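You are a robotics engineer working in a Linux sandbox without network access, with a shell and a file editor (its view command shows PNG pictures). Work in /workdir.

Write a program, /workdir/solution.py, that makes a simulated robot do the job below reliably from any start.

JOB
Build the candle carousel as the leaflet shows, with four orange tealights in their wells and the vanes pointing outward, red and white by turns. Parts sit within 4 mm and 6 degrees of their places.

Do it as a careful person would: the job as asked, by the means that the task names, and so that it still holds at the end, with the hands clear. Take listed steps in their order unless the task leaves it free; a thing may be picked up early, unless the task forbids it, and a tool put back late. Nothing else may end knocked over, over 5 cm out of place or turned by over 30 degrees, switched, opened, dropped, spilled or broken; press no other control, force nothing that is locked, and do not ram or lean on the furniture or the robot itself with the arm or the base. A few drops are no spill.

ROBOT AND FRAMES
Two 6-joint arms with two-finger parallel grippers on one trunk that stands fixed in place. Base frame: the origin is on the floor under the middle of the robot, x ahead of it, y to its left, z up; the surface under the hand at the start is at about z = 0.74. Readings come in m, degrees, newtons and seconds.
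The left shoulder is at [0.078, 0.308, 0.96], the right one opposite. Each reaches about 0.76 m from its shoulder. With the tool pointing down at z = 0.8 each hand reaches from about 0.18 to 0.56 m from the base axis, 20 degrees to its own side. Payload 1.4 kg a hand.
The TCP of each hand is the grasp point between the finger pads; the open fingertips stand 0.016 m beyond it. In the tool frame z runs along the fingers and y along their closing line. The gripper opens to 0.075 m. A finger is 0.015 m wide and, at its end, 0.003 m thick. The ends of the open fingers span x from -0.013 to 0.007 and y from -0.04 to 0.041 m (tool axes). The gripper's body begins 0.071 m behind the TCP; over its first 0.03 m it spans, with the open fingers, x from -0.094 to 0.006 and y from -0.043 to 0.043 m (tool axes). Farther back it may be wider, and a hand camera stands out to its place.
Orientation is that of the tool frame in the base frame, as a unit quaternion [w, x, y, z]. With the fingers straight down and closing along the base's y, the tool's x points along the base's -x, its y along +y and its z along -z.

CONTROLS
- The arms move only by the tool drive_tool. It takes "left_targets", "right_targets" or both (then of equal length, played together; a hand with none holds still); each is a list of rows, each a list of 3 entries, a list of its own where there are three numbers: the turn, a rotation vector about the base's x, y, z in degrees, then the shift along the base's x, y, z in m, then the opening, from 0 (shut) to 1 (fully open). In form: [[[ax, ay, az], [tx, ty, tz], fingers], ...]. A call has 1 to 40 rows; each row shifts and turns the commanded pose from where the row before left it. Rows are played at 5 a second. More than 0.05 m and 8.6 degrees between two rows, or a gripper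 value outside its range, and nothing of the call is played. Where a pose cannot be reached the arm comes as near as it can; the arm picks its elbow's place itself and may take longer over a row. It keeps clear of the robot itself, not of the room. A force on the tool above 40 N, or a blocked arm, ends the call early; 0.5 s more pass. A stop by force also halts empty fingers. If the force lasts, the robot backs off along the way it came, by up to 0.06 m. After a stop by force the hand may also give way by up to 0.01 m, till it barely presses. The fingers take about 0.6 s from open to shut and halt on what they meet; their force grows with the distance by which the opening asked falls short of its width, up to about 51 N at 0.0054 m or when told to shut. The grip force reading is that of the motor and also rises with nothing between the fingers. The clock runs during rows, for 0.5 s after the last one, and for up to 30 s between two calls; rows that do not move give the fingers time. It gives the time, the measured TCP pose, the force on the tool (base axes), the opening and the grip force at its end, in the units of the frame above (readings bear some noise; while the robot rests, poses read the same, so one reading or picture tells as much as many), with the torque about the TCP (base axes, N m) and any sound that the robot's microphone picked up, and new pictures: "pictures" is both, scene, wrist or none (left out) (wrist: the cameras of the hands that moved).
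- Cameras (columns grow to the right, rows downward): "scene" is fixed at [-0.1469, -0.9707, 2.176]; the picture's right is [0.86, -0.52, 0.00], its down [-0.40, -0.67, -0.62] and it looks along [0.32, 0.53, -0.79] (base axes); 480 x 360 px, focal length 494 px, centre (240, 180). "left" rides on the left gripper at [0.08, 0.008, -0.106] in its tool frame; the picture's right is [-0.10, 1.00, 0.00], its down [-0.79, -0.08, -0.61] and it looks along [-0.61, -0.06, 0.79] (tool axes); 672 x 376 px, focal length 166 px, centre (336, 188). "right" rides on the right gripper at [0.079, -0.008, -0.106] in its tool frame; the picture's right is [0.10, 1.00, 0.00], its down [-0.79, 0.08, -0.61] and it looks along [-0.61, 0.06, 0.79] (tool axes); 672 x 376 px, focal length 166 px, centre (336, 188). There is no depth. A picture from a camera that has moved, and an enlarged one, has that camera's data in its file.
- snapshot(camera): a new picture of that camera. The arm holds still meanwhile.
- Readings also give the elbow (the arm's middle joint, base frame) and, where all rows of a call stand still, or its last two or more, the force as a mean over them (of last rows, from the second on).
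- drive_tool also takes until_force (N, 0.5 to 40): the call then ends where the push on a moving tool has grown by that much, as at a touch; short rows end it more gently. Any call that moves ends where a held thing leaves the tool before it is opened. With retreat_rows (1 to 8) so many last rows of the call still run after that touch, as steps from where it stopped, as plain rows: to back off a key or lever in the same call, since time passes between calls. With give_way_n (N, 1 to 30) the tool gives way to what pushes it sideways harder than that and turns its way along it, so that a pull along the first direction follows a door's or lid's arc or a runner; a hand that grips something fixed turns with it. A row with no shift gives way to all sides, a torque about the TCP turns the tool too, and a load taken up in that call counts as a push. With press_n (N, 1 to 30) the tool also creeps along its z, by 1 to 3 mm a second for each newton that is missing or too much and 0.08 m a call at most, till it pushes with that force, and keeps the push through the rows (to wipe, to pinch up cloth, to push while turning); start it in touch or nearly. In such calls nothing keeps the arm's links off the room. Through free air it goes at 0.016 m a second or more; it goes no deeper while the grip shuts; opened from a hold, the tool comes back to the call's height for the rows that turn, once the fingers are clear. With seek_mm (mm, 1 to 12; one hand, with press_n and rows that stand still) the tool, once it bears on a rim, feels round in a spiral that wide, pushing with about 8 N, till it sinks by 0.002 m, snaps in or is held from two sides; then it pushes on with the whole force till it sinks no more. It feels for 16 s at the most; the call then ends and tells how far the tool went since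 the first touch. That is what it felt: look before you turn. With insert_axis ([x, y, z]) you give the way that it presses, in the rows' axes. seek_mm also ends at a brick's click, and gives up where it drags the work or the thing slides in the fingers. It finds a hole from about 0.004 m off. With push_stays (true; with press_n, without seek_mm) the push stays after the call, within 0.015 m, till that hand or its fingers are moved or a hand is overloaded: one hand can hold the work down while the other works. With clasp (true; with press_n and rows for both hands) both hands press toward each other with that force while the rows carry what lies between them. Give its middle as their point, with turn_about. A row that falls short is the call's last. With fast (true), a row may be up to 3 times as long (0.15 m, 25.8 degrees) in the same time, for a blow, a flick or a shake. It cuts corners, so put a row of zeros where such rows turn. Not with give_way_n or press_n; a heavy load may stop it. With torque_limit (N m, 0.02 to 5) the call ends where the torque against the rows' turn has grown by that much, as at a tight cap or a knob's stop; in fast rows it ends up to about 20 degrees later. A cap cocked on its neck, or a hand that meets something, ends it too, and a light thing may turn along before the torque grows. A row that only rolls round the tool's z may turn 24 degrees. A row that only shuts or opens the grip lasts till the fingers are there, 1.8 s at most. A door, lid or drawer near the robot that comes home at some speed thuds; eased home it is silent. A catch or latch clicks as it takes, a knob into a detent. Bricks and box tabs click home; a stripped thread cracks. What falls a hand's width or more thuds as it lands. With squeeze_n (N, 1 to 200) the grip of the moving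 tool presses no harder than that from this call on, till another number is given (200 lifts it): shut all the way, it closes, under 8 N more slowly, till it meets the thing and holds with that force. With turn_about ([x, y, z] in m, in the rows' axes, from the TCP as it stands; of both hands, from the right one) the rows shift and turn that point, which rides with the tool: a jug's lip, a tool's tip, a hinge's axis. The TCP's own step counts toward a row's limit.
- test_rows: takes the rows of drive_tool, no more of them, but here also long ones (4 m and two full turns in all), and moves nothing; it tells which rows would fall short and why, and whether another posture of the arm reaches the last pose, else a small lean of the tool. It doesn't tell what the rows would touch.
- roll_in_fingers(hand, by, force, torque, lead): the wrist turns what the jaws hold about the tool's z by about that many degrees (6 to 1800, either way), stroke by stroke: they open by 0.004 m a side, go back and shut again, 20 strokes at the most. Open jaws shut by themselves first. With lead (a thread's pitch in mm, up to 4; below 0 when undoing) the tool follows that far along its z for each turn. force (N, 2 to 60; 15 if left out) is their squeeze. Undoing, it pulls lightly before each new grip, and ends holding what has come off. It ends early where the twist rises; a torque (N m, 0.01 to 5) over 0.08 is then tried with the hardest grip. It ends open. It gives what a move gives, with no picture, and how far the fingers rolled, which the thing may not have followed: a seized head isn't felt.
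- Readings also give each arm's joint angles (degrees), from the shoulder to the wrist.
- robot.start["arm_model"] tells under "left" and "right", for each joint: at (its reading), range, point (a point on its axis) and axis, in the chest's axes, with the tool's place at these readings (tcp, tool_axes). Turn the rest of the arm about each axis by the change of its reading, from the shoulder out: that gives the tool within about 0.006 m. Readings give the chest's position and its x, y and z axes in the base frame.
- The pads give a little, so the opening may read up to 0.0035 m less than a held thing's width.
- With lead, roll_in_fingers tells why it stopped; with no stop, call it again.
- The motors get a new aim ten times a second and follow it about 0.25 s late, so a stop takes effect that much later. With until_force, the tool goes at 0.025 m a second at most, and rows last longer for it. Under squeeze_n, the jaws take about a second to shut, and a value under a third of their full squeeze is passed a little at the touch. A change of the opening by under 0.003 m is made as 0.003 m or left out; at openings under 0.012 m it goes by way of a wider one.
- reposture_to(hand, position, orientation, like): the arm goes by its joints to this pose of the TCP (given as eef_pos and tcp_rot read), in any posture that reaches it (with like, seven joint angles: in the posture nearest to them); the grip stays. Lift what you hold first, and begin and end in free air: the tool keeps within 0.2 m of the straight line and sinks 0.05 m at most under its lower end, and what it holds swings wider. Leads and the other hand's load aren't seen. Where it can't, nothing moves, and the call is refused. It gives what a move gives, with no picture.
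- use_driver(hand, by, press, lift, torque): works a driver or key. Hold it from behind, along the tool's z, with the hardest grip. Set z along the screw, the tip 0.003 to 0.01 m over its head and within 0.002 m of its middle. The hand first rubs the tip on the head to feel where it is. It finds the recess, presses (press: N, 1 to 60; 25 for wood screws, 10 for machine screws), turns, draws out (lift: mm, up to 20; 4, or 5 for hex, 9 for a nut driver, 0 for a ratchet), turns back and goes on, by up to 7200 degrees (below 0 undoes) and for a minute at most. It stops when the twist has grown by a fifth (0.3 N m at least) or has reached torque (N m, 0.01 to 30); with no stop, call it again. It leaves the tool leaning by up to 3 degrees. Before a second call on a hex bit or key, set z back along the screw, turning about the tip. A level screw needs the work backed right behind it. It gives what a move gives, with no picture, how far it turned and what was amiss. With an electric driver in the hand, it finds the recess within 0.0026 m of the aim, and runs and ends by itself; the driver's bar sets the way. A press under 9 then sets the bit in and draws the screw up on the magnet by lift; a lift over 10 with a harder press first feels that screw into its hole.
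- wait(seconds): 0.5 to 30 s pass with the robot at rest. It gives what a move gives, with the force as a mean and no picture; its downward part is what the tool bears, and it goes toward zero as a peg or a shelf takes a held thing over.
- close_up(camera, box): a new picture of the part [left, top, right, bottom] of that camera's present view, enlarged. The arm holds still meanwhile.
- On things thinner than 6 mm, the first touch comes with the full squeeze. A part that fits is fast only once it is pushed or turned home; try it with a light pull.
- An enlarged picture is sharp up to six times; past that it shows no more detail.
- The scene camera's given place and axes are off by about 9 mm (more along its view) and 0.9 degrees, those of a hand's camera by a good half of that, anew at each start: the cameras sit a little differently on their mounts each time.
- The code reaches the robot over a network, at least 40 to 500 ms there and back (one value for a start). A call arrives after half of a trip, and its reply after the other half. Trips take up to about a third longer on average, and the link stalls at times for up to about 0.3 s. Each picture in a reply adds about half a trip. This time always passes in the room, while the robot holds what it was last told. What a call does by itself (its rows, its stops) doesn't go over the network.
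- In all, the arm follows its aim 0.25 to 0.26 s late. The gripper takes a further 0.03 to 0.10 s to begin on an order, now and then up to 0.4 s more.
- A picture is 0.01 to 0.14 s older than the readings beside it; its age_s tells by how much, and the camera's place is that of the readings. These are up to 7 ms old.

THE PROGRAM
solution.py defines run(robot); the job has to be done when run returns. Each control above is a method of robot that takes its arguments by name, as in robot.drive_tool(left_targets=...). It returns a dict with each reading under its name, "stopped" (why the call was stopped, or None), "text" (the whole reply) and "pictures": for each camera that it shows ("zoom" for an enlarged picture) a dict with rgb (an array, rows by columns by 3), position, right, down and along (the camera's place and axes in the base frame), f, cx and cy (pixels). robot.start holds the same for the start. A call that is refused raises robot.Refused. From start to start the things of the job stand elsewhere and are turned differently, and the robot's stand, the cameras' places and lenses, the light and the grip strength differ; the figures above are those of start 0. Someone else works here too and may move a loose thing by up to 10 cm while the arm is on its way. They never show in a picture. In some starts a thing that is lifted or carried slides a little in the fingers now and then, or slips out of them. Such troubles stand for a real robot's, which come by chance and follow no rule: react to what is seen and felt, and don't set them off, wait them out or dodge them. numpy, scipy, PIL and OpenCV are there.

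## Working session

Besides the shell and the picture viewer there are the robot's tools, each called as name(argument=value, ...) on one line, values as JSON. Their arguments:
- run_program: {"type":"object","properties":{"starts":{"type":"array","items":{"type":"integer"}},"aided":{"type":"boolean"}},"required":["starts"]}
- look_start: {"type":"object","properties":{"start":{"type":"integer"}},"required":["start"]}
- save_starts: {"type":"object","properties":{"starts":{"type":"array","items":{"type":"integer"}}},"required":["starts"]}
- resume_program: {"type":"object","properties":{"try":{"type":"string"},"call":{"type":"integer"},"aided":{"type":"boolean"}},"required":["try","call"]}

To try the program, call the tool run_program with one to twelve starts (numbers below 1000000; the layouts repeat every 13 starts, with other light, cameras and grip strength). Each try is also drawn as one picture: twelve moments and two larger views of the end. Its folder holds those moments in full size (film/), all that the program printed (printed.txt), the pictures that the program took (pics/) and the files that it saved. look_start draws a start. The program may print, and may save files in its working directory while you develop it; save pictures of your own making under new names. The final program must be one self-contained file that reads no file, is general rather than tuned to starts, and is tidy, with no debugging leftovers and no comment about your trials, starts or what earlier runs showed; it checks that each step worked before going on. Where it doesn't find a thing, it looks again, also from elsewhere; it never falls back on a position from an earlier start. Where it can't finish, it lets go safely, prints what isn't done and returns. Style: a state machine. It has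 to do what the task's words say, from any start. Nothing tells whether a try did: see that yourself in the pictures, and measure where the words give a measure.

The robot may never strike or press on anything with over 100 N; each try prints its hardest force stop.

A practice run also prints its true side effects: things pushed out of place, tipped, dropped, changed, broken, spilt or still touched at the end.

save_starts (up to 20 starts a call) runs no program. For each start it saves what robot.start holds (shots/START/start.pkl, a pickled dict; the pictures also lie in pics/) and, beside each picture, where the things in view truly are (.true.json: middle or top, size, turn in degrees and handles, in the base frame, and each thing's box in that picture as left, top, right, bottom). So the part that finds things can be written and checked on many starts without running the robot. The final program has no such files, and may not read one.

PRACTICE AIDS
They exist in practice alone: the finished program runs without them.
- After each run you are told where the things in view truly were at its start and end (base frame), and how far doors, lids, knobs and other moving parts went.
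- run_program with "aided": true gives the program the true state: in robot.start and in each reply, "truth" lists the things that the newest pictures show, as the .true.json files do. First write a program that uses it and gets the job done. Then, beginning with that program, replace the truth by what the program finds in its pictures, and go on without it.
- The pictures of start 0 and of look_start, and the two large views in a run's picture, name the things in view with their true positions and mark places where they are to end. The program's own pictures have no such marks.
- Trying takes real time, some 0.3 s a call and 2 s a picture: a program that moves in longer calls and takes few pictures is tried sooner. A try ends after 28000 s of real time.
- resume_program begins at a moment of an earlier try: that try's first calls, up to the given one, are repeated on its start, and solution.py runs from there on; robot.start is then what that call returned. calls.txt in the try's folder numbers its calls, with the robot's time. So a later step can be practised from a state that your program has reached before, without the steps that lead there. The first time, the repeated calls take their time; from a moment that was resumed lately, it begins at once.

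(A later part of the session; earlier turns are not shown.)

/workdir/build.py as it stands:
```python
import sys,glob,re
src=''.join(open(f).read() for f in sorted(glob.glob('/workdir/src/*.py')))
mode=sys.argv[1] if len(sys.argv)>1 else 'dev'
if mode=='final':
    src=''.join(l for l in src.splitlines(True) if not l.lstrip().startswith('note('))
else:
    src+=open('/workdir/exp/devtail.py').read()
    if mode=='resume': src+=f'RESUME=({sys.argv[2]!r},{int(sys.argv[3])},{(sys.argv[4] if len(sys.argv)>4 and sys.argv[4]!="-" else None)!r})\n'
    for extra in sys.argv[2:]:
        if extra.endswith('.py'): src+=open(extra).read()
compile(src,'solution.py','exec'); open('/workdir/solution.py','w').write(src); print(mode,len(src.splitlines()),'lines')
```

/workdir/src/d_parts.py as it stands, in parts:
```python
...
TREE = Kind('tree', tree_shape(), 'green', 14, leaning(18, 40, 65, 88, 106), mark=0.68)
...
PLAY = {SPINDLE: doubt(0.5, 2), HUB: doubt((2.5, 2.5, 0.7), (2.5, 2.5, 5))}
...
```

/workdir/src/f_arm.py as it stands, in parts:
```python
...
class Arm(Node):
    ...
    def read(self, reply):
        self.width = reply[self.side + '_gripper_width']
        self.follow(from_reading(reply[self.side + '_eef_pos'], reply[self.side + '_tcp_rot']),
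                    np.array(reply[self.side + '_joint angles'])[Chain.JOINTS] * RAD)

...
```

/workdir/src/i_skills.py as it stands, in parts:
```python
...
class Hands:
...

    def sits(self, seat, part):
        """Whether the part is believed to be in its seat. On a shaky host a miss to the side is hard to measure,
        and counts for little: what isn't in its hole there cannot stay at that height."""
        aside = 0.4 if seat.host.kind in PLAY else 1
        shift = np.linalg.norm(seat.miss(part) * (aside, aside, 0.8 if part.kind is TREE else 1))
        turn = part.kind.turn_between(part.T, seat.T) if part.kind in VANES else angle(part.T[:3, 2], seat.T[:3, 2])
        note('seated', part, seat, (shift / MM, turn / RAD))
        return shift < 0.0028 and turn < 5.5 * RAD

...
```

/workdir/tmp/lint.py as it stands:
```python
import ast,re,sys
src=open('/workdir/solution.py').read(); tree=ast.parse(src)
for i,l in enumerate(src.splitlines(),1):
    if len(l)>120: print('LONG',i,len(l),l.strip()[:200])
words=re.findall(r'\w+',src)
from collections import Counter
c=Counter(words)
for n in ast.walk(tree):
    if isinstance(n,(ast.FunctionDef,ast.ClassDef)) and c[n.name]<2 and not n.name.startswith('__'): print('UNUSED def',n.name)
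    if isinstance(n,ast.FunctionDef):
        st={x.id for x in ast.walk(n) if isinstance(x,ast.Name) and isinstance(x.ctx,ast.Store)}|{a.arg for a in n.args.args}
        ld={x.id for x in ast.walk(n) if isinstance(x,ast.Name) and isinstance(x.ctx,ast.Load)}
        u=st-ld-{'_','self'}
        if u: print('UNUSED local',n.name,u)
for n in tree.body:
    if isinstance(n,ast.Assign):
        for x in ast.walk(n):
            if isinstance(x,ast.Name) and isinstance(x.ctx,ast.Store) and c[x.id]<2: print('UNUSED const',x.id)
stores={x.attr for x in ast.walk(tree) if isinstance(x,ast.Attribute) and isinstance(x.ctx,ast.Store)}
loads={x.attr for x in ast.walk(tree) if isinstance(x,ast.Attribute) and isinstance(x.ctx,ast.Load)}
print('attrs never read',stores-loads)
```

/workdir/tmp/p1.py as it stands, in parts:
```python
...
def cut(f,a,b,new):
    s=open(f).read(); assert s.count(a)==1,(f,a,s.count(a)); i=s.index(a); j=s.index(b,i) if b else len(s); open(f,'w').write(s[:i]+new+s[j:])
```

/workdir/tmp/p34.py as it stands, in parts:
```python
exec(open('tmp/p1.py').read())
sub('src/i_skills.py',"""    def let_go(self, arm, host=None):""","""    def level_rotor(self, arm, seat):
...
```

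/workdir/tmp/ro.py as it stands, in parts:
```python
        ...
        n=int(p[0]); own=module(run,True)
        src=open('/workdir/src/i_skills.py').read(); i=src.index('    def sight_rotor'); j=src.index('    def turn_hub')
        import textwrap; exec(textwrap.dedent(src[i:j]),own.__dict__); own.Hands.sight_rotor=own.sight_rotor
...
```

View /workdir/tmp/m.png

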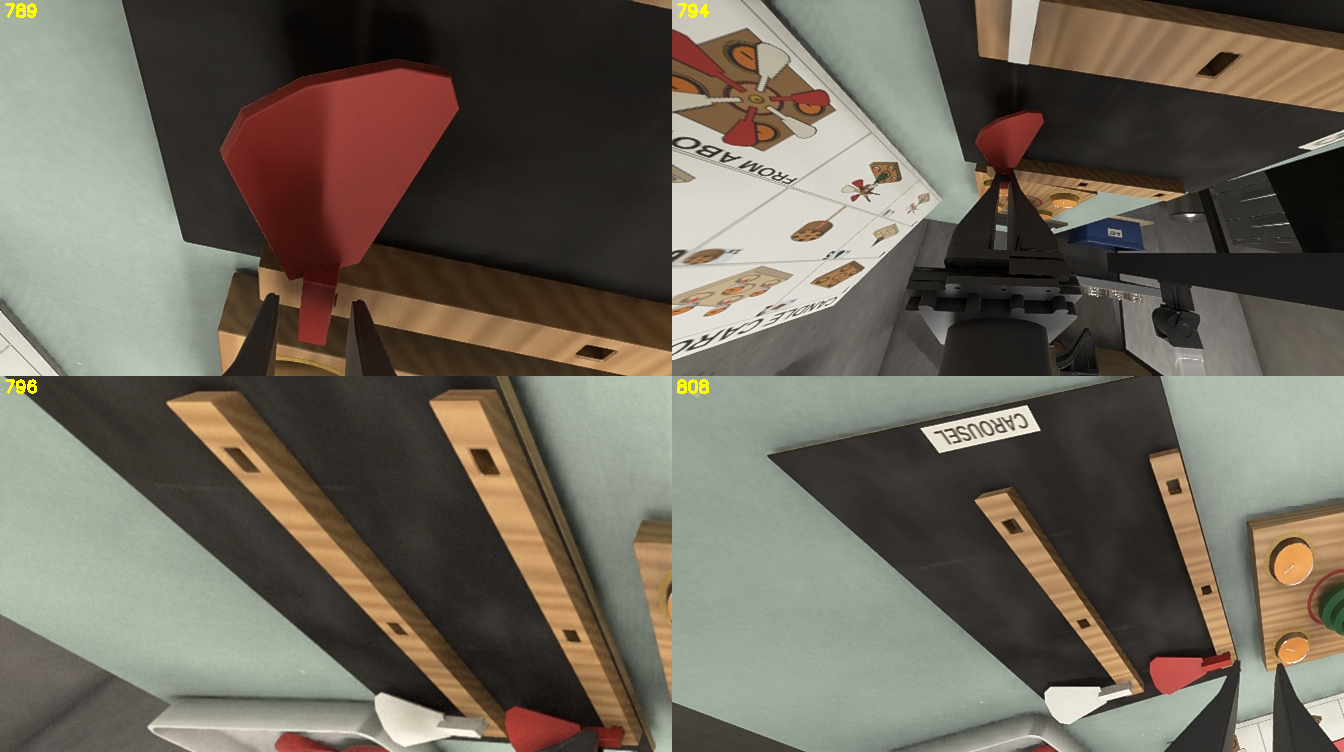

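```bash
cd /workdir && cat > tmp/e1.py <<'EOF'
exec(open('tmp/p1.py').read())
cut('src/i_skills.py','    def sits(self, seat, part):',"        turn = part.kind.turn_between",'''    def sits(self, seat, part):
        """Whether the part is believed to be in its seat. A miss downward counts for little, as nothing sinks through
        its seat; so does one to the side on a shaky host, as what isn't in its hole there cannot keep its height."""
        miss = seat.miss(part)
        aside = 0.4 if seat.host.kind in PLAY else 1
        upright = 0.55 if miss[2] < 0 else 0.8 if part.kind is TREE else 1
        shift = np.linalg.norm(miss * (aside, aside, upright))
''')
EOF
./py tmp/e1.py; ./py build.py final && ./py tmp/lint.py; cat src/a_geom.py src/d_parts.py
```

```text
final 2778 lines
UNUSED local planner {'_turn'}
attrs never read set()
"""Builds the candle carousel with two arms, guided by the hand cameras."""
import contextlib
import functools
import heapq
import itertools
import math

import cv2
import numpy as np
from scipy import ndimage
from scipy.linalg import block_diag
from scipy.spatial import ConvexHull
from scipy.spatial.transform import Rotation

# ---------------------------------------------------------------- geometry

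EX, EY, EZ = np.eye(3)
RAD = math.pi / 180
RANDOM = np.random.default_rng(0)


def unit(v):
    v = np.asarray(v, float)
    return v / (np.linalg.norm(v, axis=-1, keepdims=True) + 1e-12)


def cross(a, b):
    return np.array([a[1] * b[2] - a[2] * b[1], a[2] * b[0] - a[0] * b[2], a[0] * b[1] - a[1] * b[0]])


def skew(v):
    return np.array([[0, -v[2], v[1]], [v[2], 0, -v[0]], [-v[1], v[0], 0]], float)


def rot(v):
    """Rotation matrix of a rotation vector (radians)."""
    return cv2.Rodrigues(np.asarray(v, float).reshape(3, 1))[0]


def rotvec(R):
    w = np.array([R[2, 1] - R[1, 2], R[0, 2] - R[2, 0], R[1, 0] - R[0, 1]]) / 2
    s, c = math.sqrt(w @ w), (R[0, 0] + R[1, 1] + R[2, 2] - 1) / 2
    if c < -0.9:
        return Rotation.from_matrix(R).as_rotvec()
    return w if s < 1e-9 else w * (math.atan2(s, c) / s)


def pose(R=None, p=(0, 0, 0)):
    T = np.eye(4)
    if R is not None:
        T[:3, :3] = R
    T[:3, 3] = p
    return T


def inv(T):
    return pose(T[:3, :3].T, -T[:3, :3].T @ T[:3, 3])


def apply(T, P):
    return np.asarray(P) @ T[:3, :3].T + T[:3, 3]


def shifted(T, d):
    T = np.array(T)
    T[..., :3, 3] += d
    return T


def backed(T, distance):
    """A tool's pose, drawn back along its fingers."""
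    return shifted(T, -distance * T[..., :3, 2])


def poses(R, p):
    T = np.tile(np.eye(4), (len(R), 1, 1))
    T[:, :3, :3], T[:, :3, 3] = R, p
    return T


def nudged(T, x):
    """T shifted by x[:3] and turned about its own origin by x[3:], both in the outer frame."""
    return pose(rot(x[3:6]) @ T[:3, :3], T[:3, 3] + x[:3])


def gap(A, B):
    """The step that nudges A onto B."""
    return np.r_[B[:3, 3] - A[:3, 3], rotvec(B[:3, :3] @ A[:3, :3].T)]


def carry(arm):
    """How a nudge of a frame moves a point at the end of that arm."""
    M = np.eye(6)
    M[:3, 3:] = -skew(arm)
    return M


def turn_about(point, v):
    R = rot(v)
    return pose(R, point - R @ point)


def angle(a, b):
    return math.atan2(np.linalg.norm(cross(a, b)), np.dot(a, b))


def swing(a, b):
    """Smallest rotation vector that takes direction a to direction b."""
    return unit(cross(a, b)) * angle(a, b)


def frame(z, x):
    """Rotation with the given z axis and an x axis as near to x as it can be."""
    z = unit(z)
    y = cross(z, x)
    y = unit(y if np.linalg.norm(y) > 1e-6 else cross(z, [0.3, 0.8, 0.5]))
    return np.column_stack([cross(y, z), y, z])


def heading(a):
    return np.array([math.cos(a), math.sin(a), 0.0])


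def wrap(a, period=2 * math.pi):
    return (a + period / 2) % period - period / 2


def from_reading(p, q):
    return pose(Rotation.from_quat([q[1], q[2], q[3], q[0]]).as_matrix(), p)


class Chain:
    """Kinematics of one arm, from the robot's own description of it."""

    JOINTS = [0, 1, 3, 4, 5, 6]

    def __init__(self, model, chest):
        M, self.points, self.axes = np.eye(4), [], []
        for j in self.JOINTS:
            p, a = np.array(model['point'][j]), unit(model['axis'][j])
            self.points.append(apply(chest @ M, p))
            self.axes.append(unit((chest @ M)[:3, :3] @ a))
            M = M @ turn_about(p, -model['at'][j] * RAD * a)
        axes = np.array(model['tool_axes']).T
        self.tool = chest @ M @ pose(frame(axes[:, 2], axes[:, 0]), model['tcp'])
        self.low, self.high = np.array(model['range'])[self.JOINTS].T * RAD
        self.skews = [(skew(a), skew(a) @ skew(a)) for a in self.axes]

    def links(self, q):
        """The tool's pose, and each joint's point and axis."""
        R, t, P, A = np.eye(3), np.zeros(3), np.empty((6, 3)), np.empty((6, 3))
        for j, (K, K2) in enumerate(self.skews):
            P[j], A[j] = R @ self.points[j] + t, R @ self.axes[j]
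            R = R + R @ (math.sin(q[j]) * K + (1 - math.cos(q[j])) * K2)
            t = P[j] - R @ self.points[j]
        return pose(R, t) @ self.tool, P, A

    def forward(self, q):
        return self.links(q)[0]

    def jacobian(self, q):
        T, P, A = self.links(q)
        return T, np.vstack([np.cross(A, T[:3, 3] - P).T, A.T])

    def inverse(self, T):
        """The joint angles (elbow up) for one pose or an array of them; not a number where out of reach."""
        root, shoulder, elbow, wrist, _, roll = self.points
        hand, x, y, z = self.axes[0][2], T[..., :3, 0], T[..., :3, 1], T[..., :3, 2]
        centre = (T @ inv(self.tool) @ [roll[0], root[1], roll[2], 1])[..., :3] - root
        turn = np.arctan2(centre[..., 1], centre[..., 0])
        c, s = np.cos(turn), np.sin(turn)

        def ahead(v):
            return v[..., 0] * c + v[..., 1] * s

        pitch, link = np.arctan2(ahead(z), z[..., 2]), roll[2] - wrist[2]
        r = ahead(centre) - (shoulder[0] - root[0]) - link * np.sin(pitch)
        h = centre[..., 2] - (shoulder[2] - root[2]) - link * np.cos(pitch)
        upper, fore = elbow[2] - shoulder[2], np.linalg.norm(wrist - elbow)
        fold = (r * r + h * h - upper ** 2 - fore ** 2) / (2 * upper * fore)
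        bend = np.arccos(np.where(np.abs(fold) < 1, fold, np.nan))
        lift = np.arctan2(r, h) - np.arctan2(fore * np.sin(bend), upper + fore * fold)
        bend = bend - math.atan2(wrist[0] - elbow[0], wrist[2] - elbow[2])
        aside = np.arccos(np.clip((z[..., 1] * c - z[..., 0] * s) * hand, -1, 1))
        spin = np.arctan2(*[ahead(v) * np.cos(pitch) - v[..., 2] * np.sin(pitch) for v in (y, x)])
        return np.stack([turn * hand, lift, bend, wrap(pitch - lift - bend), aside, -hand * spin], -1)


# ---------------------------------------------------------------- the things of the job

TABLE = 0.74
WELLS = [np.array([a, b, 0]) * 50.26 for a in (1, -1) for b in (1, -1)]
SOCKETS = [k * math.pi / 3 for k in range(6)]
SOCKET_RADIUS = 21.6
BLADE_AXIS, BLADE_PITCH = 6.25, 30 * RAD


def square(half, z):
    return [(-half, -half, z), (half, -half, z), (half, half, z), (-half, half, z)]


def base_shape():
    s = Shape(3)
    s.box((-82, -82, -26), (82, 82, 0), keep=lambda a, b: max(a[2], b[2]) == 0)
    rings = [(np.zeros(3), 31.97, 28.19, 'red')] + [(well, 24.67, 21.56, 'yellow') for well in WELLS]
    for centre, outer, inner, tone in rings:
        s.circle(centre, outer, tone=tone)
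        s.circle(centre, inner, out=-1, tone=tone)
    return s.done()


def board_shape(*racks):
    s = Shape(4)
    s.box((-130, -110, -9), (130, 110, 0), keep=lambda a, b: min(a[2], b[2]) == 0)
    for x0, x1, y0, y1, height in racks:
        s.box((x0, y0, 0), (x1, y1, height))
    return s.done()


def leaflet_shape():
    s = Shape(5)
    lean = np.array([math.sin(31 * RAD), 0, math.cos(31 * RAD)])
    ends = [[(0, y, 0), (200, y, 0), 300 * lean + y * EY] for y in (-240, 240)]
    s.prism(*ends, keep=lambda a, b: a[0] == b[0] == 0)
    for y in (-210, 210):
        s.line(y * EY, 100 * lean + y * EY, cross(lean, EY), cross(lean, EY), y * EY, 'any')
    return s.done()


def tealight_shape():
    s = Shape(vague=0.45)
    s.turned([(19, 0), (19, 14.7)], rims=False)
    s.cones.clear()
    s.circle(14.8 * EZ, 18.6, tone='warm')
    return s.done()


def spindle_shape():
    s = Shape()
    s.turned([(1.5, 0), (3, 3), (3, 147), (1, 150)], 'yellow', rims=False)
    s.circle(150 * EZ, 1, (1, 0.5), (0, 1), tone='any')
    s.circle(np.zeros(3), 1.5, (0, -1), (1, -0.5), tone='any')
    return s.done()


def shaft_shape():
    """The spindle's sides, drawn on beyond both of its ends."""
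    s = Shape()
    s.turned([(3, -30), (3, 180)], 'yellow', rims=False)
    return s.done()


def tree_shape():
    s = Shape()
    s.turned([(12, 0), (12, 12), (25, 12), (25, 22), (20, 28), (20, 38), (15, 44), (15, 54),
              (10, 60), (10, 70), (5, 76)])
    return s.done()


def hub_shape():
    s = Shape()
    s.turned([(29.9, -30), (29.9, -1), (28.9, 0)])
    for a in SOCKETS:
        s.socket(SOCKET_RADIUS * heading(a), heading(a))
    return s.done()


def finial_shape():
    s = Shape()
    s.turned([(1.5, -10), (3, -8.5), (3, 0), (8, 0), (8, 25), (1, 41)], 'yellow', rims=False)
    s.circle(np.zeros(3), 8, (0, -1), (1, 0), tone='yellow')
    return s.done()


def vane_shape():
    s = Shape()
    s.box((-4, -4, 0), (28.7, 4, 12.5))
    s.prism(square(4, -12), square(4, 0))
    s.prism(square(2.5, -13.5), square(4, -12))
    rim = [(26, 9.1), (72, 22), (80, 18), (84, 8)]
    rim = [(x, -y) for x, y in rim] + rim[::-1]
    s.prism(*[[rot(BLADE_PITCH * EX) @ (x, y, z) + BLADE_AXIS * EZ for x, y in rim] for z in (-1.07, 1.07)])
    return s.done()


def turns(yaws, rolls=(0,), pitches=(0,)):
    return [rot(y * RAD * EZ) @ rot(p * RAD * EY) @ rot(r * RAD * EX) for y in yaws for p in pitches for r in rolls]


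class Kind:
    """What a sort of thing looks like and how it may lie. patch is the part of it that has its colour;
    a level one is searched for as if seen from straight above."""

    def __init__(self, name, shape, colour, blob, lies, pixel=2.0, patch=None, folds=0, mark=0.75, level=False):
        self.name, self.shape, self.colour, self.pixel, self.folds = name, shape, colour, pixel * MM, folds
        self.patch = patch or shape.pieces
        points = np.vstack(self.patch)
        self.heart = (points.min(0) + points.max(0)) / 2
        self.span = np.linalg.norm(points - self.heart, axis=1).max()
        self.blob, self.mark, self.level = blob * MM, mark, level or np.ptp(points[:, 2]) < 0.1 * self.span
        self.squeeze = 12 if colour == 'wax' else 25
        self.lies = [(R, -((shape.corners - self.heart) @ R[2]).min()) for R in lies]

    def turn_between(self, A, B):
        """By how much two poses differ in their turn, leaving out what looks the same (folds: 0 is round)."""
        return np.linalg.norm(gap(self.nearest(A, B), B)[3:])

    def nearest(self, T, other):
        """Of the poses that look the same as T, the one that is turned most like the other."""
        M = T[:3, :3].T @ other[:3, :3]
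        spin = math.atan2(M[1, 0] - M[0, 1], M[0, 0] + M[1, 1])
        return T @ pose(rot(EZ * (spin - (wrap(spin, 2 * math.pi / self.folds) if self.folds else 0))))


def disc(r, z):
    return [np.array([r * heading(a) + z * EZ for a in np.arange(20) * math.pi / 10]) * MM]


def leaning(*leans):
    return turns([0]) + turns(range(0, 360, 15), pitches=leans)


BOARD_TOP = np.array(square(1, 0)) * (0.13, 0.11, 1)
LEAFLET_FOOT = [np.array([(x, y, 1.66 * x) for x in (0, 0.015) for y in (-0.21, 0.21)])]
VANE_LIES = turns(range(0, 360, 12), range(0, 360, 30), (-14, 0, 14))

BASE = Kind('base', base_shape(), 'wood', 55, turns(range(0, 90, 5)), 5, folds=4, mark=0.65, level=True)
VANE_BOARD = Kind('vane board', board_shape((-93, 103, -24, -4, 15), (-93, 103, 88, 108, 15)), 'black', 80,
                  turns(range(-40, 41, 5)), 6, [BOARD_TOP.clip(None, (1, 0.086, 1))], 1, 0.52)
SPINDLE_BOARD = Kind('spindle board', board_shape((80.5, 109, -20.5, 101, 22)), 'black', 80,
                     turns(range(-40, 41, 5)), 6, [BOARD_TOP], 1, 0.6)
LEAFLET = Kind('leaflet', leaflet_shape(), 'white', 40, turns(range(-21, 22, 3)), 5, LEAFLET_FOOT, 1, 0.45)
TEALIGHT = Kind('tealight', tealight_shape(), 'wax', 11, leaning(15, 30), 1.2, disc(18.4, 15))
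SPINDLE = Kind('spindle', spindle_shape(), 'brass', 4, turns([0]) + turns(range(0, 180, 4), pitches=(78, 90, 102)),
               1.8, mark=0.64)
TREE = Kind('tree', tree_shape(), 'green', 14, leaning(18, 40, 65, 88, 106), mark=0.68)
HUB = Kind('hub', hub_shape(), 'wood', 18, leaning(15, 30, 90), folds=6)
FINIAL = Kind('finial', finial_shape(), 'brass', 6, leaning(75, 90, 105), 1.2)
RED_VANE = Kind('red vane', vane_shape(), 'red', 10, VANE_LIES, folds=1)
WHITE_VANE = Kind('white vane', RED_VANE.shape, 'white', 10, VANE_LIES, folds=1)

SHAFT = shaft_shape()
BOARDS = (VANE_BOARD, SPINDLE_BOARD)
FLAT = (BASE, LEAFLET) + BOARDS
VANES = (RED_VANE, WHITE_VANE)
PLAY = {SPINDLE: doubt(0.5, 2), HUB: doubt((2.5, 2.5, 0.7), (2.5, 2.5, 5))}
VANE_HOLES = [pose(rot(-EZ * math.pi / 2), (x, y, 0.015)) for x in (-0.076, 0.004, 0.084) for y in (-0.014, 0.098)]
RACKED = {SPINDLE: [pose(None, (0.0947, 0.076, 0.002))], FINIAL: [pose(None, (0.0947, 0.006, 0.022))],
          RED_VANE: VANE_HOLES, WHITE_VANE: VANE_HOLES}
```

```bash
cd /workdir && cat src/h_plan.py
```

```text
# ---------------------------------------------------------------- keeping clear

TRANSIT, BULK, BERTH = 0.012, 0.006, 0.015
TRUNK = [block((-100, -560, 700), (182, 560, 840), 50), block((-100, -360, 800), (110, 360, 905), 50),
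         block((-150, -100, 900), (126, 100, 1500), 50)]
UNSURVEYED = block((100, -900, 700), (900, 900, 915), 30)
YONDER = [block((-50, -600, 0), (500, -115, 70), 20), block((-500, 600, 0), (500, 800, 700), 30),
          block((180, -250, 0), (500, 300, 300), 20)]


def elbow_room(one, other):
    """How far the outlines of two arms are apart. The robot keeps them nearly a berth apart by itself."""
    least = (np.linalg.norm(one[1][:, None] - other[1], axis=2) - Arm.RADII[:, None] - Arm.RADII).min()
    for (T, _, pieces), (_, balls, _) in ((one, other), (other, one)):
        P = apply(inv(T), balls)[:, None]
        least = min(least, (np.linalg.norm(P - P.clip(pieces.min(1), pieces.max(1)), axis=2).T - Arm.RADII).min())
    return least


class Room:
    """What an arm has to keep clear of. partner gives the other arm's joints and opening, if it counts.
    A load is a shape with its pose in the tool frame."""

    def __init__(self, scene, arm, partner=None, skip=None):
        self.arm, self.balls = arm, np.zeros((0, 3))
        things = [t for t in scene.things if t.seen and t is not skip and t is not arm.held]
        if not partner:
            things = [t for t in things if t is not arm.partner.held]
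        solids = [(t.shape, t.T, BULK * (t.kind is LEAFLET)) for t in things] + [(s, np.eye(4), BULK) for s in TRUNK]
        if not scene.surveyed:
            solids.append((UNSURVEYED, np.eye(4), BULK))
        if partner:
            (T, self.balls), self.outline = arm.partner.balls(partner[0]), arm.partner.outline(*partner)
            solids += [(jaws(partner[1]), T, 0.001), (PALM, T, BULK)]
        self.sure = len(solids)
        leaflet, board = scene.of_kind(LEAFLET)[0], scene.of_kind(VANE_BOARD)[0]
        for zone, beside in zip(YONDER, (board, scene.base, None if leaflet.known else scene.base)):
            if beside and beside.known:
                solids.append((zone, pose(None, [*beside.T[:2, 3], TABLE]), 0))
        self.solids, self.inverses = solids, [inv(T) for _, T, _ in solids]
        self.middles = np.array([apply(T, shape.middle) for shape, T, _ in solids])
        self.radii = np.array([shape.radius + extra for shape, _, extra in solids])

    def near(self, points, reach, count):
        far = np.linalg.norm(self.middles[:count, None] - points, axis=2).min(1)
        return np.flatnonzero(far < self.radii[:count] + reach)

    def slack(self, q, width, load=None, enough=0.025):
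        """How far the arm is from touching anything; bulky parts are to stay a little farther off."""
        T, balls = self.arm.balls(q)
        least = min(enough, (balls[:, 2] - Arm.RADII).min() - TABLE - BULK)
        bodies = [(jaws(width), T, 0), (PALM, T, BULK)] + ([(load[0], T @ load[1], 0)] if load else [])
        for shape, B, extra in bodies:
            least = min(least, apply(B, shape.corners)[:, 2].min() - TABLE - extra)
            for others, radii in ((self.balls, Arm.RADII[:len(self.balls)]), (balls[:7], Arm.RADII[:7])):
                least = min(least, shape.distance(apply(inv(B), others), least + BULK, radii) - BULK)
            for i in self.near(apply(B, shape.middle), shape.radius + least + extra, None if extra else self.sure):
                other, O, more = self.solids[i]
                least = min(least, clearance(shape, B, other, O, least + extra + more) - extra - more)
        for i in self.near(balls, Arm.RADII.max() + least + BULK, None):
            least = self.solids[i][0].distance(apply(self.inverses[i], balls), least + BULK, Arm.RADII) - BULK
        apart = np.linalg.norm(balls[:, None] - self.balls, axis=2) - Arm.RADII[:, None] - Arm.RADII[:len(self.balls)]
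        if apart.min(initial=1) > 0.2:
            return least
        return min(least, apart.min() - 2 * BULK, elbow_room(self.arm.outline(q, width), self.outline) - BERTH)

    def free_line(self, A, B, width, margins, load=None):
        """Whether the tool can go straight from A to B; margins gives the slack needed at both ends (mm)."""
        step = gap(A, B)
        shares = np.linspace(0, 1, int(np.linalg.norm(step[:3]) / 0.012) + 2)
        q, room = self.arm.solve(np.array([nudged(A, s * step) for s in shares]))
        needs = np.interp(shares, (0, 1), margins) * MM
        free = (self.slack(p, width, load, need + 1e-4) >= need for p, need in zip(q, needs))
        return room.min() > 1.5 * RAD and all(free)

    def waypoints(self, A, B):
        """Joint angles of poses by which the tool might get from A to B."""
        vias = [shifted(T, h * EZ) for T in (A, B) for h in (0.02, 0.05, 0.1, 0.16)] + [home_pose(self.arm)]
        vias += [backed(T, d) for T in (A, B) for d in (0.03, 0.07)]
        vias += [shifted(T, d * heading(k * math.pi / 3)) for T in (A, B) for d in (0.04, 0.1) for k in range(6)]
        middle = (A[:3, 3] + B[:3, 3]) / 2
        places = middle * (1, 1, 0) + RANDOM.uniform((-0.17, -0.15, 0.9), (0.05, 0.15, 1.13), (50, 3))
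        q, room = self.arm.solve(np.concatenate([vias, poses(hand_turns(self.arm, middle, 50), places)]))
        return q[room > 2 * RAD]

    def route(self, goal, width, load=None):
        """A free way to the joint angles goal, as the corners of a path; a narrow one only if no wide one is found."""
        arm = self.arm
        ends = [(arm.pose_at(q), self.slack(q, width, load)) for q in (arm.q, goal)]

        def spread(A, B):
            step = gap(A, B)
            return np.linalg.norm(step[:3]) + 0.15 * np.linalg.norm(step[3:])

        def spare(q, margin):
            T = arm.pose_at(q)
            slack = self.slack(q, width, load)
            return slack if slack >= min(margin, *(s - 0.001 + 12 * margin * spread(E, T) for E, s in ends)) else None

        def passable(a, b, margin):
            marks = [arm.pose_at(q) for q in np.linspace(a, b, 5)]
            length, s = sum(map(spread, marks, marks[1:])) + 1e-6, 0.0
            while s < 1:
                slack = spare(b + s * (a - b), margin)
                if slack is None:
                    return False
                s += max(0.005, slack - 0.004) / length
            return True

        for margin in (TRANSIT, 0.007, 0.004, 0.002):
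            nodes = np.vstack([arm.q, goal, self.waypoints(ends[0][0], ends[1][0])])
            usable = functools.lru_cache(maxsize=None)(lambda i: i == 1 or spare(nodes[i], margin) is not None)
            path = shortest_way(nodes, lambda i, j: usable(j) and passable(nodes[i], nodes[j], margin))
            if path:
                return path
        raise Setback(f'no free way for the {arm.side} arm')


def shortest_way(nodes, linked, tries=400):
    """The postures on the shortest way from the first of the nodes to the second, or None."""
    far = np.linalg.norm((nodes[:, None] - nodes) * (1, 1, 0.8, 0.5, 0.5, 0.3), axis=2) + 0.05
    ways, queue = {0: []}, [(far[0, j] + far[j, 1], far[0, j], j, 0) for j in range(1, len(nodes))]
    heapq.heapify(queue)
    while queue and tries and 1 not in ways:
        _, cost, i, before = heapq.heappop(queue)
        if i not in ways:
            tries -= 1
            if linked(before, i):
                ways[i] = ways[before] + [nodes[i]]
                for j in set(range(len(nodes))) - set(ways):
                    heapq.heappush(queue, (cost + far[i, j] + far[j, 1], cost + far[i, j], j, i))
    return ways.get(1)


def home_pose(arm):
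    return pose(frame(-EZ, -heading(0.25 * arm.sign)) @ rot(-EY * 10 * RAD), (0.27, 0.36 * arm.sign, 1.03))


def hand_turns(arm, point, count, low=(-15, -45, -100), high=(95, 45, 100)):
    """Random orientations of the tool near a point: leaning outward, leaning aside and rolled, in degrees."""
    angles = RANDOM.uniform(low, high, (count, 3)) * (-RAD, RAD, RAD)
    return frame(-EZ, (arm.shoulder - point) * (1, 1, 0)) @ Rotation.from_euler('YXZ', angles).as_matrix()


def strain(q, room, care=1.0):
    """How awkward postures are: near the joints' ends, across the trunk, with the wrist bent aside, or stretched out,
    which counts by the care that the work takes, since a stretched arm follows small steps poorly."""
    turn, _, elbow, _, aside, roll = np.moveaxis(q / RAD, -1, 0)
    cost = np.exp(-room / (7 * RAD)) * 2 + (np.maximum(turn - 40, 0) / 25) ** 2 + ((aside - 90) / 55) ** 2
    cost += (roll / 150) ** 2 + care * (np.maximum(70 - elbow, 0) / 30) ** 2
    return np.where(room > 4.5 * RAD, cost, np.inf)


# ---------------------------------------------------------------- where to look from

def vantage(scene, arm, point, distance, rate, sights, course=(), tries=30):
    """Joint angles from which the arm's camera sees the point. rate(ways, q) gives the cost of lines of sight;
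    each sight is some points that are to show, and the thing to which they belong.
    The course lists postures that the other arm is to take meanwhile."""
    count, other = 4000, arm.partner
    R, lens = hand_turns(arm, point, count), arm.lens(np.eye(4))
    ways = np.einsum('nij,nj->ni', R, lens.rays(RANDOM.uniform((0.27, 0.14), (0.73, 0.4), (count, 2)) * lens.size))
    farther = RANDOM.uniform(1, 1.4, count)
    T = poses(R, point - ways * distance * farther[:, None] - R @ lens.eye)
    q, room = arm.solve(T)
    uv = lens.project((np.vstack([points[:12] for points, _ in sights]) - T[:, None, :3, 3]) @ R)[0]
    cost = np.nan_to_num(rate(ways, q) + 0.2 * np.linalg.norm(q - arm.q, axis=1)) + 0.3 * strain(q, room)
    cost += 0.6 * farther + 3 * (1 - lens.inside(uv, 5).mean(1)) + np.where(T[:, 2, 3] > TABLE + 0.1, 0, np.inf)
    spaces, found = [Room(scene, arm, (posture, other.width)) for posture in (other.q, *course)], []
    for i in np.argsort(cost)[:600]:
        if cost[i] == np.inf or len(found) == tries or (found and cost[i] > min(found)[0]):
            break
        if all(space.slack(q[i], arm.width, arm.load, 0.016) > 0.015 for space in spaces):
            hidden = max(hidden_share(scene, arm, T[i], spaces[0].balls, *sight) for sight in sights)
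            found.append((cost[i] + 3 * hidden, i))
    if not found and distance > 0.3:
        raise Setback(f'the {arm.side} arm finds no place to look from')
    return q[min(found)[1]] if found else vantage(scene, arm, point, 1.2 * distance, rate, sights, course)


def hidden_share(scene, arm, T, balls, X, thing):
    """How many of the points X of a thing would be hidden by others with the tool at T."""
    eye = arm.lens(T).eye
    rays = unit(X - eye)
    along = np.clip(rays @ (balls - eye).T, 0, np.linalg.norm(X - eye, axis=1)[:, None])
    hidden = (np.linalg.norm(eye + along[..., None] * rays[:, None] - balls, axis=2) < Arm.RADII).any(1)
    for shape, B in scene.blockers(thing, arm) + [(jaws(arm.width), T)]:
        hidden |= shape.hides(apply(inv(B), X), apply(inv(B), eye))
    return hidden.sum() / max(len(X), 1)


def from_above(elevation, others=(), apart=50, tried=()):
    """Rates lines of sight: they are to look down by about that many degrees, to differ from the others
    by the angle apart, and a little from those that were tried."""
    def rate(ways, _):
        cost = ((np.arcsin(-ways[:, 2]) / RAD - elevation) / 25) ** 2
        for other, least in [(way, apart) for way in others] + [(way, 30) for way in tried]:
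            cost += 4 * (1 - np.minimum(np.arccos(np.abs(ways @ other).clip(0, 1)) / (least * RAD), 1)) ** 2
        return cost
    return rate


# ---------------------------------------------------------------- how to get a part to its seat

SPINS = np.array([pose(rot(EZ * a * RAD)) for a in range(0, 360, 10)])


class Seat:
    """A place on a host. The part's tip (a height on its axis) goes in at the mouth by depth, if it is aimed to within
    leeway; it is let go when it has no more than fall to go. All are given in mm."""

    def __init__(self, kind, host, mouth, tip, depth, leeway, fall=0.0, turn=0.0):
        self.kind, self.host, self.part = kind, host, None
        self.tip, self.depth, self.leeway, self.fall = tip * MM * EZ, depth * MM, leeway, fall * MM
        self.local = pose(rot(EZ * turn), np.array(mouth) * MM - self.tip - self.depth * EZ)

    @property
    def T(self):
        return self.host.T @ self.local

    @property
    def mouth(self):
        return apply(self.T, self.tip + self.depth * EZ)

    def miss(self, part):
        """How far the part's tip is from where it belongs, in the seat's axes."""
        return apply(inv(self.T) @ part.T, self.tip) - self.tip

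    def raised(self, height):
        return self.T @ pose(None, height * EZ)

    def course(self, arm, q, height):
        """The part's pose at a height over the seat, and the slant of its way. Through the mouth it goes on the arc
        that the shoulder gives alone, which leaves the other joints exact; it comes upright when it is well inside."""
        _, points, axes = arm.chain.links(q)
        speed, over = cross(axes[1], self.mouth - points[1]), height - self.depth + 0.0005
        slant = speed / speed[2] if over > -0.0045 else EZ
        T = shifted(self.raised(height), (slant - EZ) * over)
        lean = max(over + min(0.55 * (self.depth - self.fall), 0.011), 0) / speed[2]
        return turn_about(apply(T, self.tip), axes[1] * lean) @ T, slant


def spins_of(kind):
    return SPINS[:1] if kind in VANES else SPINS


class Choices:
    """For each of some grips, the best of some poses of the part at which an arm can hold it, worked out when asked.
    clear(grip, j, T) tells whether pose number j, with the tool at T, is free."""

    def __init__(self, arm, grips, places, rise, clear, care, ease=0.0):
        self.grips, self.clear, self.found = grips, clear, {}
        self.tools = places @ np.array([g.G for g in grips])[:, None]
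        ends = map(arm.solve, (self.tools, shifted(self.tools, rise * EZ)))
        self.costs = np.maximum(*(strain(q, room + ease, care) for q, room in ends)) + [[g.cost] for g in grips]
        self.least = self.costs.min(1)

    def best(self, i):
        """The cost and the number of the pose for grip i; the cost is infinite if there is none."""
        if i not in self.found:
            order = [j for j in np.argsort(self.costs[i])[:24] if self.costs[i, j] < np.inf]
            free = ((self.costs[i, j], j) for j in order if self.clear(self.grips[i], j, self.tools[i, j]))
            self.found[i] = next(free, (np.inf, None))
        return self.found[i]

    def possible(self, count):
        """The numbers of the best grips that will do."""
        order = [i for i in np.argsort(self.least) if self.least[i] < np.inf]
        return list(itertools.islice((i for i in order if self.best(i)[0] < np.inf), count))


class Planner:
    """Finds the grips, and hand-overs if need be, by which one part gets to one of some seats."""

    def __init__(self, scene, part, shunned=()):
        self.scene, self.part, self.shunned = scene, part, shunned
        self.grips, self.spins = grips_of(part.kind), spins_of(part.kind)
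        self.rooms = {arm: Room(scene, arm, skip=part) for arm in scene.arms}
        self.starts = {arm: self.pickings(arm) for arm in scene.arms}
        self.places = self.endings = None

    def toward(self, seats):
        self.places = [(seat, spin) for seat in seats for spin in self.spins]
        self.endings = {arm: self.fittings(arm, self.grips) for arm in self.scene.arms}
        return self

    def fittings(self, arm, grips, ease=0):
        """The ways to fit the part; ease cuts the margins, for a grip that has turned out a little unlike its plan."""
        room, margins = Room(self.scene, arm, skip=self.part), (1 - ease, 1.5 - ease)

        def clear(grip, j, T):
            seat = self.places[j][0]
            hover = shifted(T, (seat.depth + HOVER) * seat.T[:3, 2])
            return (room.free_line(T, hover, grip.width + 0.004, margins)
                    and room.free_line(T, backed(T, STANDOFF), grip.loose, margins))

        choices = Choices(arm, grips, np.array([seat.raised(0.7 * seat.fall) @ spin for seat, spin in self.places]),
                          self.places[0][0].depth + HOVER, clear, 5, ease * RAD)
        choices.least[[not grip.good for grip in grips]] = np.inf
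        return choices

    def pickings(self, arm):
        """The ways to take the part up. One that stands in a rack must not be twisted, or it jams in its hole."""
        room, racked = self.rooms[arm], self.scene.rack_of(self.part)
        margins = (0.3, 2.5 if racked or self.shunned else 5)

        def clear(grip, _, T):
            return (room.free_line(T, backed(T, STANDOFF), grip.wide, margins)
                    and room.free_line(T, shifted(T, STANDOFF * EZ), grip.width, (0.3, 3)))

        choices = Choices(arm, self.grips, self.part.T @ self.spins, STANDOFF, clear, 1.5)
        if racked:
            choices.least[[grip.twists for grip in self.grips]] = np.inf
        for G in self.shunned:
            alike = np.array([grip.resembles(G) for grip in self.grips])
            choices.least += 1.5 * alike
            choices.costs += 1.5 * alike[:, None]
        return choices

    def meeting(self, giver, held, prices):
        """The best way to pass the part from the grip held into one of the other arm's grips, which have their prices:
        (cost, the grip, the giver's tool pose), or None."""
        taker, count = giver.partner, 1000
        grips = [g.turned(a * RAD) for g in prices for a in range(0, 360, 20)] if len(self.spins) > 1 else prices
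        grips = [g for g in grips if hands_apart(held, g)]
        if not grips:
            return None
        places = RANDOM.uniform((0.3, -0.17, 0.86), (0.45, 0.17, 1.06), (count, 3))
        A = poses(hand_turns(giver, places.mean(0), count, (-10, -50, -110), (100, 50, 110)), places)
        B = (A @ inv(held.G))[:, None] @ np.array([g.G for g in grips])
        qa, room = giver.solve(A)
        qb, other_room = taker.solve(B)
        cost = (strain(qa, room) + 2 * (places[:, 2] - 0.86))[:, None] + strain(qb, other_room)
        cost += [prices[g.source] + 1 for g in grips]
        fifth = np.partition(cost, 4, axis=0)[4]
        cost[cost > fifth] = np.inf
        for i, j in zip(*np.unravel_index(np.argsort(cost, None)[:90], cost.shape)):
            if cost[i, j] == np.inf:
                break
            grip = grips[j]
            if (self.rooms[giver].slack(qa[i], held.wide, (self.part.shape, inv(held.G))) > TRANSIT
                    and Room(self.scene, taker, (qa[i], held.width), self.part).free_line(
                        B[i, j], backed(B[i, j], STANDOFF), grip.wide, (1, 4))
                    and Room(self.scene, giver, (qb[i, j], grip.width), self.part).free_line(
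                        A[i], backed(A[i], STANDOFF), held.loose, (0, 2))):
                return cost[i, j], grip, A[i]
        return None

    def hand_over(self, giver, held, depth):
        """A meeting from which the part can be fitted after depth hand-overs in all, or None."""
        ends = self.endings[giver.partner]
        if depth == 1:
            return self.meeting(giver, held, {self.grips[i]: ends.best(i)[0] for i in ends.possible(14)})
        goals = [self.grips[i] for i in self.endings[giver].possible(14)]
        grips = [g for g in self.grips
                 if not (g.askew or g.snug) and any(len(self.spins) > 1 or hands_apart(g, goal) for goal in goals)]
        for _ in range(8):
            first = self.meeting(giver, held, {g: g.cost for g in grips})
            if not first:
                break
            second = self.hand_over(giver.partner, first[1], 1)
            if second:
                return first[0] + second[0], *first[1:]
            grips = [g for g in grips if not g.resembles(first[1].source.G)]
        return None

    def pick(self, depth):
        """The cost, the arm and the grip with which to take the part up for depth hand-overs, or None."""
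        options = []
        for arm, picks in self.starts.items():
            ends = self.endings[arm]
            least = picks.least + (0 if depth else ends.least)
            for i in picks.possible(6 // depth) if depth else np.argsort(least):
                if least[i] >= min([np.inf] + [option[0] for option in options]):
                    break
                cost, j = picks.best(i)
                if cost < np.inf:
                    grip = self.grips[i].turned(j * 10 * RAD)
                    rest = self.hand_over(arm, grip, depth) if depth else ends.best(i)
                    options += [(cost + rest[0], arm, grip)] if rest and rest[0] < np.inf else []
        return min(options, key=lambda option: option[0], default=None)


def cheapest(plan_for):
    """The plan that costs least; more hand-overs are only tried while they might pay."""
    best = None
    for depth in range(3):
        if not best or best[0] > 1 + 2 * depth:
            best = min(filter(None, (best, plan_for(depth))), key=lambda plan: plan[0], default=None)
    return best


@functools.lru_cache(maxsize=30000)
def hands_apart(held, grip):
    """Whether a hand can come and take the grip while another has the grip held."""
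    if grip.G[:3, 2] @ held.G[:3, 2] > 0.5:
        return False
    return (clearance(jaws(held.loose), held.G, jaws(grip.wide), grip.G, 0.004) > 0.003
            and clearance(PALM, held.G, PALM, grip.G, 0.016) > 0.015)


def swept(T, hub, turn):
    """The poses through which T passes as it is turned with the hub."""
    steps = np.linspace(0, turn, int(abs(turn) / (5 * RAD)) + 2)
    return steps, np.array([turn_about(hub.T[:3, 3], hub.T[:3, 2] * a) @ T for a in steps])


def fork_for(scene, hub, turn):
    """The arm, the seated vane and the grip with which the hub can be swung farthest toward the turn, and how far."""
    options = []
    for arm, vane, grip in itertools.product(scene.arms, scene.of_kind(*VANES), forks()):
        if vane.seat:
            steps, tools = swept(vane.T @ grip.G, hub, turn)
            costs = np.maximum.accumulate(strain(*arm.solve(tools)))
            costs += grip.cost + 15 * grip.width + 2.5 * np.abs(steps - turn)
            k = np.argmin(costs)
            if costs[k] < np.inf and abs(steps[k]) > 15 * RAD:
                options.append((costs[k], arm, vane, grip, steps[k]))
    for _, arm, vane, grip, reach in sorted(options, key=lambda option: option[0])[:150]:
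        free = True
        for step in (0, reach, reach / 2):
            with hub.supposed(hub.spun(step)):
                T = vane.T @ grip.G
                free = free and Room(scene, arm, skip=vane).free_line(T, backed(T, STANDOFF), grip.loose, (1.5, 3))
        if free:
            return arm, vane, grip, reach
    raise Setback('no way is found to turn the hub')


def pushed(part, A, way):
    """Where a part should come to lie if shut fingers go that way from the pose A."""
    T, spread, count = part.T, 0.55 * part.shape.radius, 14
    for B in (shifted(A, way * (k + 1) / count) for k in range(count)):
        if clearance(jaws(SHUT), B, part.shape, T, 0.002) < 0.0005:
            middle = apply(T, part.shape.middle)
            lever = cross(EZ, apply(B, FINGERTIP * EZ) - middle) / spread
            slide = np.linalg.solve(np.eye(3) + np.outer(lever, lever), way / count)
            T = shifted(turn_about(middle, EZ * (lever @ slide) / spread) @ T, slide)
    return T


def pushes(scene, arm, part):
    """Ways to push the part with shut fingers, the easiest first: the tool's pose, its way, and the part's new pose."""
    count, corners = 3000, part.corners
    points = 0.25 * part.middle + 0.75 * RANDOM.choice(corners, count)
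    ways = 0.06 * unit(RANDOM.normal(size=(count, 3)) * (1, 1, 0))
    A = poses(hand_turns(arm, part.middle, count, (-10, -25, -110), (50, 25, 110)), points - 0.45 * ways)
    A = backed(A, FINGERTIP)
    heights = corners[:, 2].min() + RANDOM.choice((0.004, 0.013), count)
    A[:, 2, 3] = heights - (A[:, 2, :3] @ jaws(SHUT).corners.T).min(1)
    along = np.einsum('nij,ni->nj', A[:, :3, :3], unit(ways))
    cost = np.maximum(strain(*arm.solve(A)), strain(*arm.solve(shifted(A, ways))))
    cost += 3 * np.minimum(along[:, 2], 0) ** 2 + np.minimum(along[:, 0], 0) ** 2 + RANDOM.uniform(0, 0.5, count)
    before, during = Room(scene, arm), Room(scene, arm, skip=part)
    others = [t for t in scene.things if t.known and t is not part]
    for i in itertools.takewhile(lambda i: cost[i] < np.inf, np.argsort(cost)[:600]):
        B = shifted(A[i], ways[i])
        if before.free_line(A[i], backed(A[i], STANDOFF), SHUT, (3, 5)) and during.free_line(A[i], B, SHUT, (2.5, 2.5)):
            T = pushed(part, A[i], ways[i])
            if (np.linalg.norm(apply(T, part.shape.corners) - corners, axis=1).max() > 0.02
                    and all(clearance(part.shape, shifted(T, 0.003 * EZ), t.shape, t.T, 0.001) > 0 for t in others)):
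                yield arm, A[i], ways[i], T


def push_for(scene, part):
    """The push that should leave the most ways to take the part up, nearer to the middle of the table."""
    options, arms = [], [] if scene.rack_of(part) else scene.arms
    for arm, A, way, T in itertools.chain(*(itertools.islice(pushes(scene, arm, part), 25) for arm in arms)):
        ahead = apply(T, part.shape.middle)[0]
        if ahead > min(0.36, part.middle[0]):
            with part.supposed(T):
                grips = sum(len(picks.possible(12)) for picks in Planner(scene, part).starts.values())
            options.append((grips - 30 * abs(ahead - 0.42), (arm, A, way, T)))
            if grips >= 12:
                break
    if not options:
        raise Setback(f'no way is found to take or push the {part.kind.name}')
    return highest(options)[1]


def resting_place(scene, arm):
    """The tool's pose for laying the held part down on a free spot, as low and as upright as may be."""
    part, count, base = arm.held, 4000, scene.base.middle
    places = RANDOM.uniform((0.32, base[1] - 0.33, 0), (0.48, base[1] + 0.33, 0), (count, 3))
    T = poses(hand_turns(arm, places.mean(0), count, (-15, -60, -120), (80, 60, 120)), places)
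    upward = (T @ part.local)[:, 2]
    lowest = (upward[:, :3] @ part.shape.corners.T).min(1)
    T[:, 2, 3] = TABLE + RANDOM.choice((0.003, 0.012), count) - lowest - upward[:, 3]
    cost = strain(*arm.solve(T)) + 100 * (T[:, 2, 3] + upward[:, 3] + upward[:, :3] @ part.shape.middle)
    cost += 8 * np.arccos(upward[:, 2].clip(-1, 1)) * (part.kind in (TEALIGHT, TREE, HUB, *VANES))
    room = Room(scene, arm)
    for i in np.argsort(cost)[:1500]:
        if (cost[i] < np.inf and room.free_line(T[i], shifted(T[i], STANDOFF * EZ), arm.grip.wide, (2, 12), arm.load)
                and room.free_line(T[i], backed(T[i], STANDOFF), arm.grip.wide, (2, 4))):
            return T[i]
    raise Setback(f'no free spot is found for the {part.kind.name}')
```

```bash
cd /workdir && ./py build.py final && ./py tmp/lint.py && grep -n -i -E "note\(|truth|open\(|pickle|Dev\b|print\(" solution.py; md5sum solution.py; cp solution.py tmp/final_037.py
```

```text
final 2778 lines
UNUSED local planner {'_turn'}
attrs never read set()
2773:        print(f'Not in place: {", ".join(missing)} ({self.trouble}).' if missing else 'The carousel is built.')
ad789222979ac3b2fcc1df4251276ec6  solution.py
```

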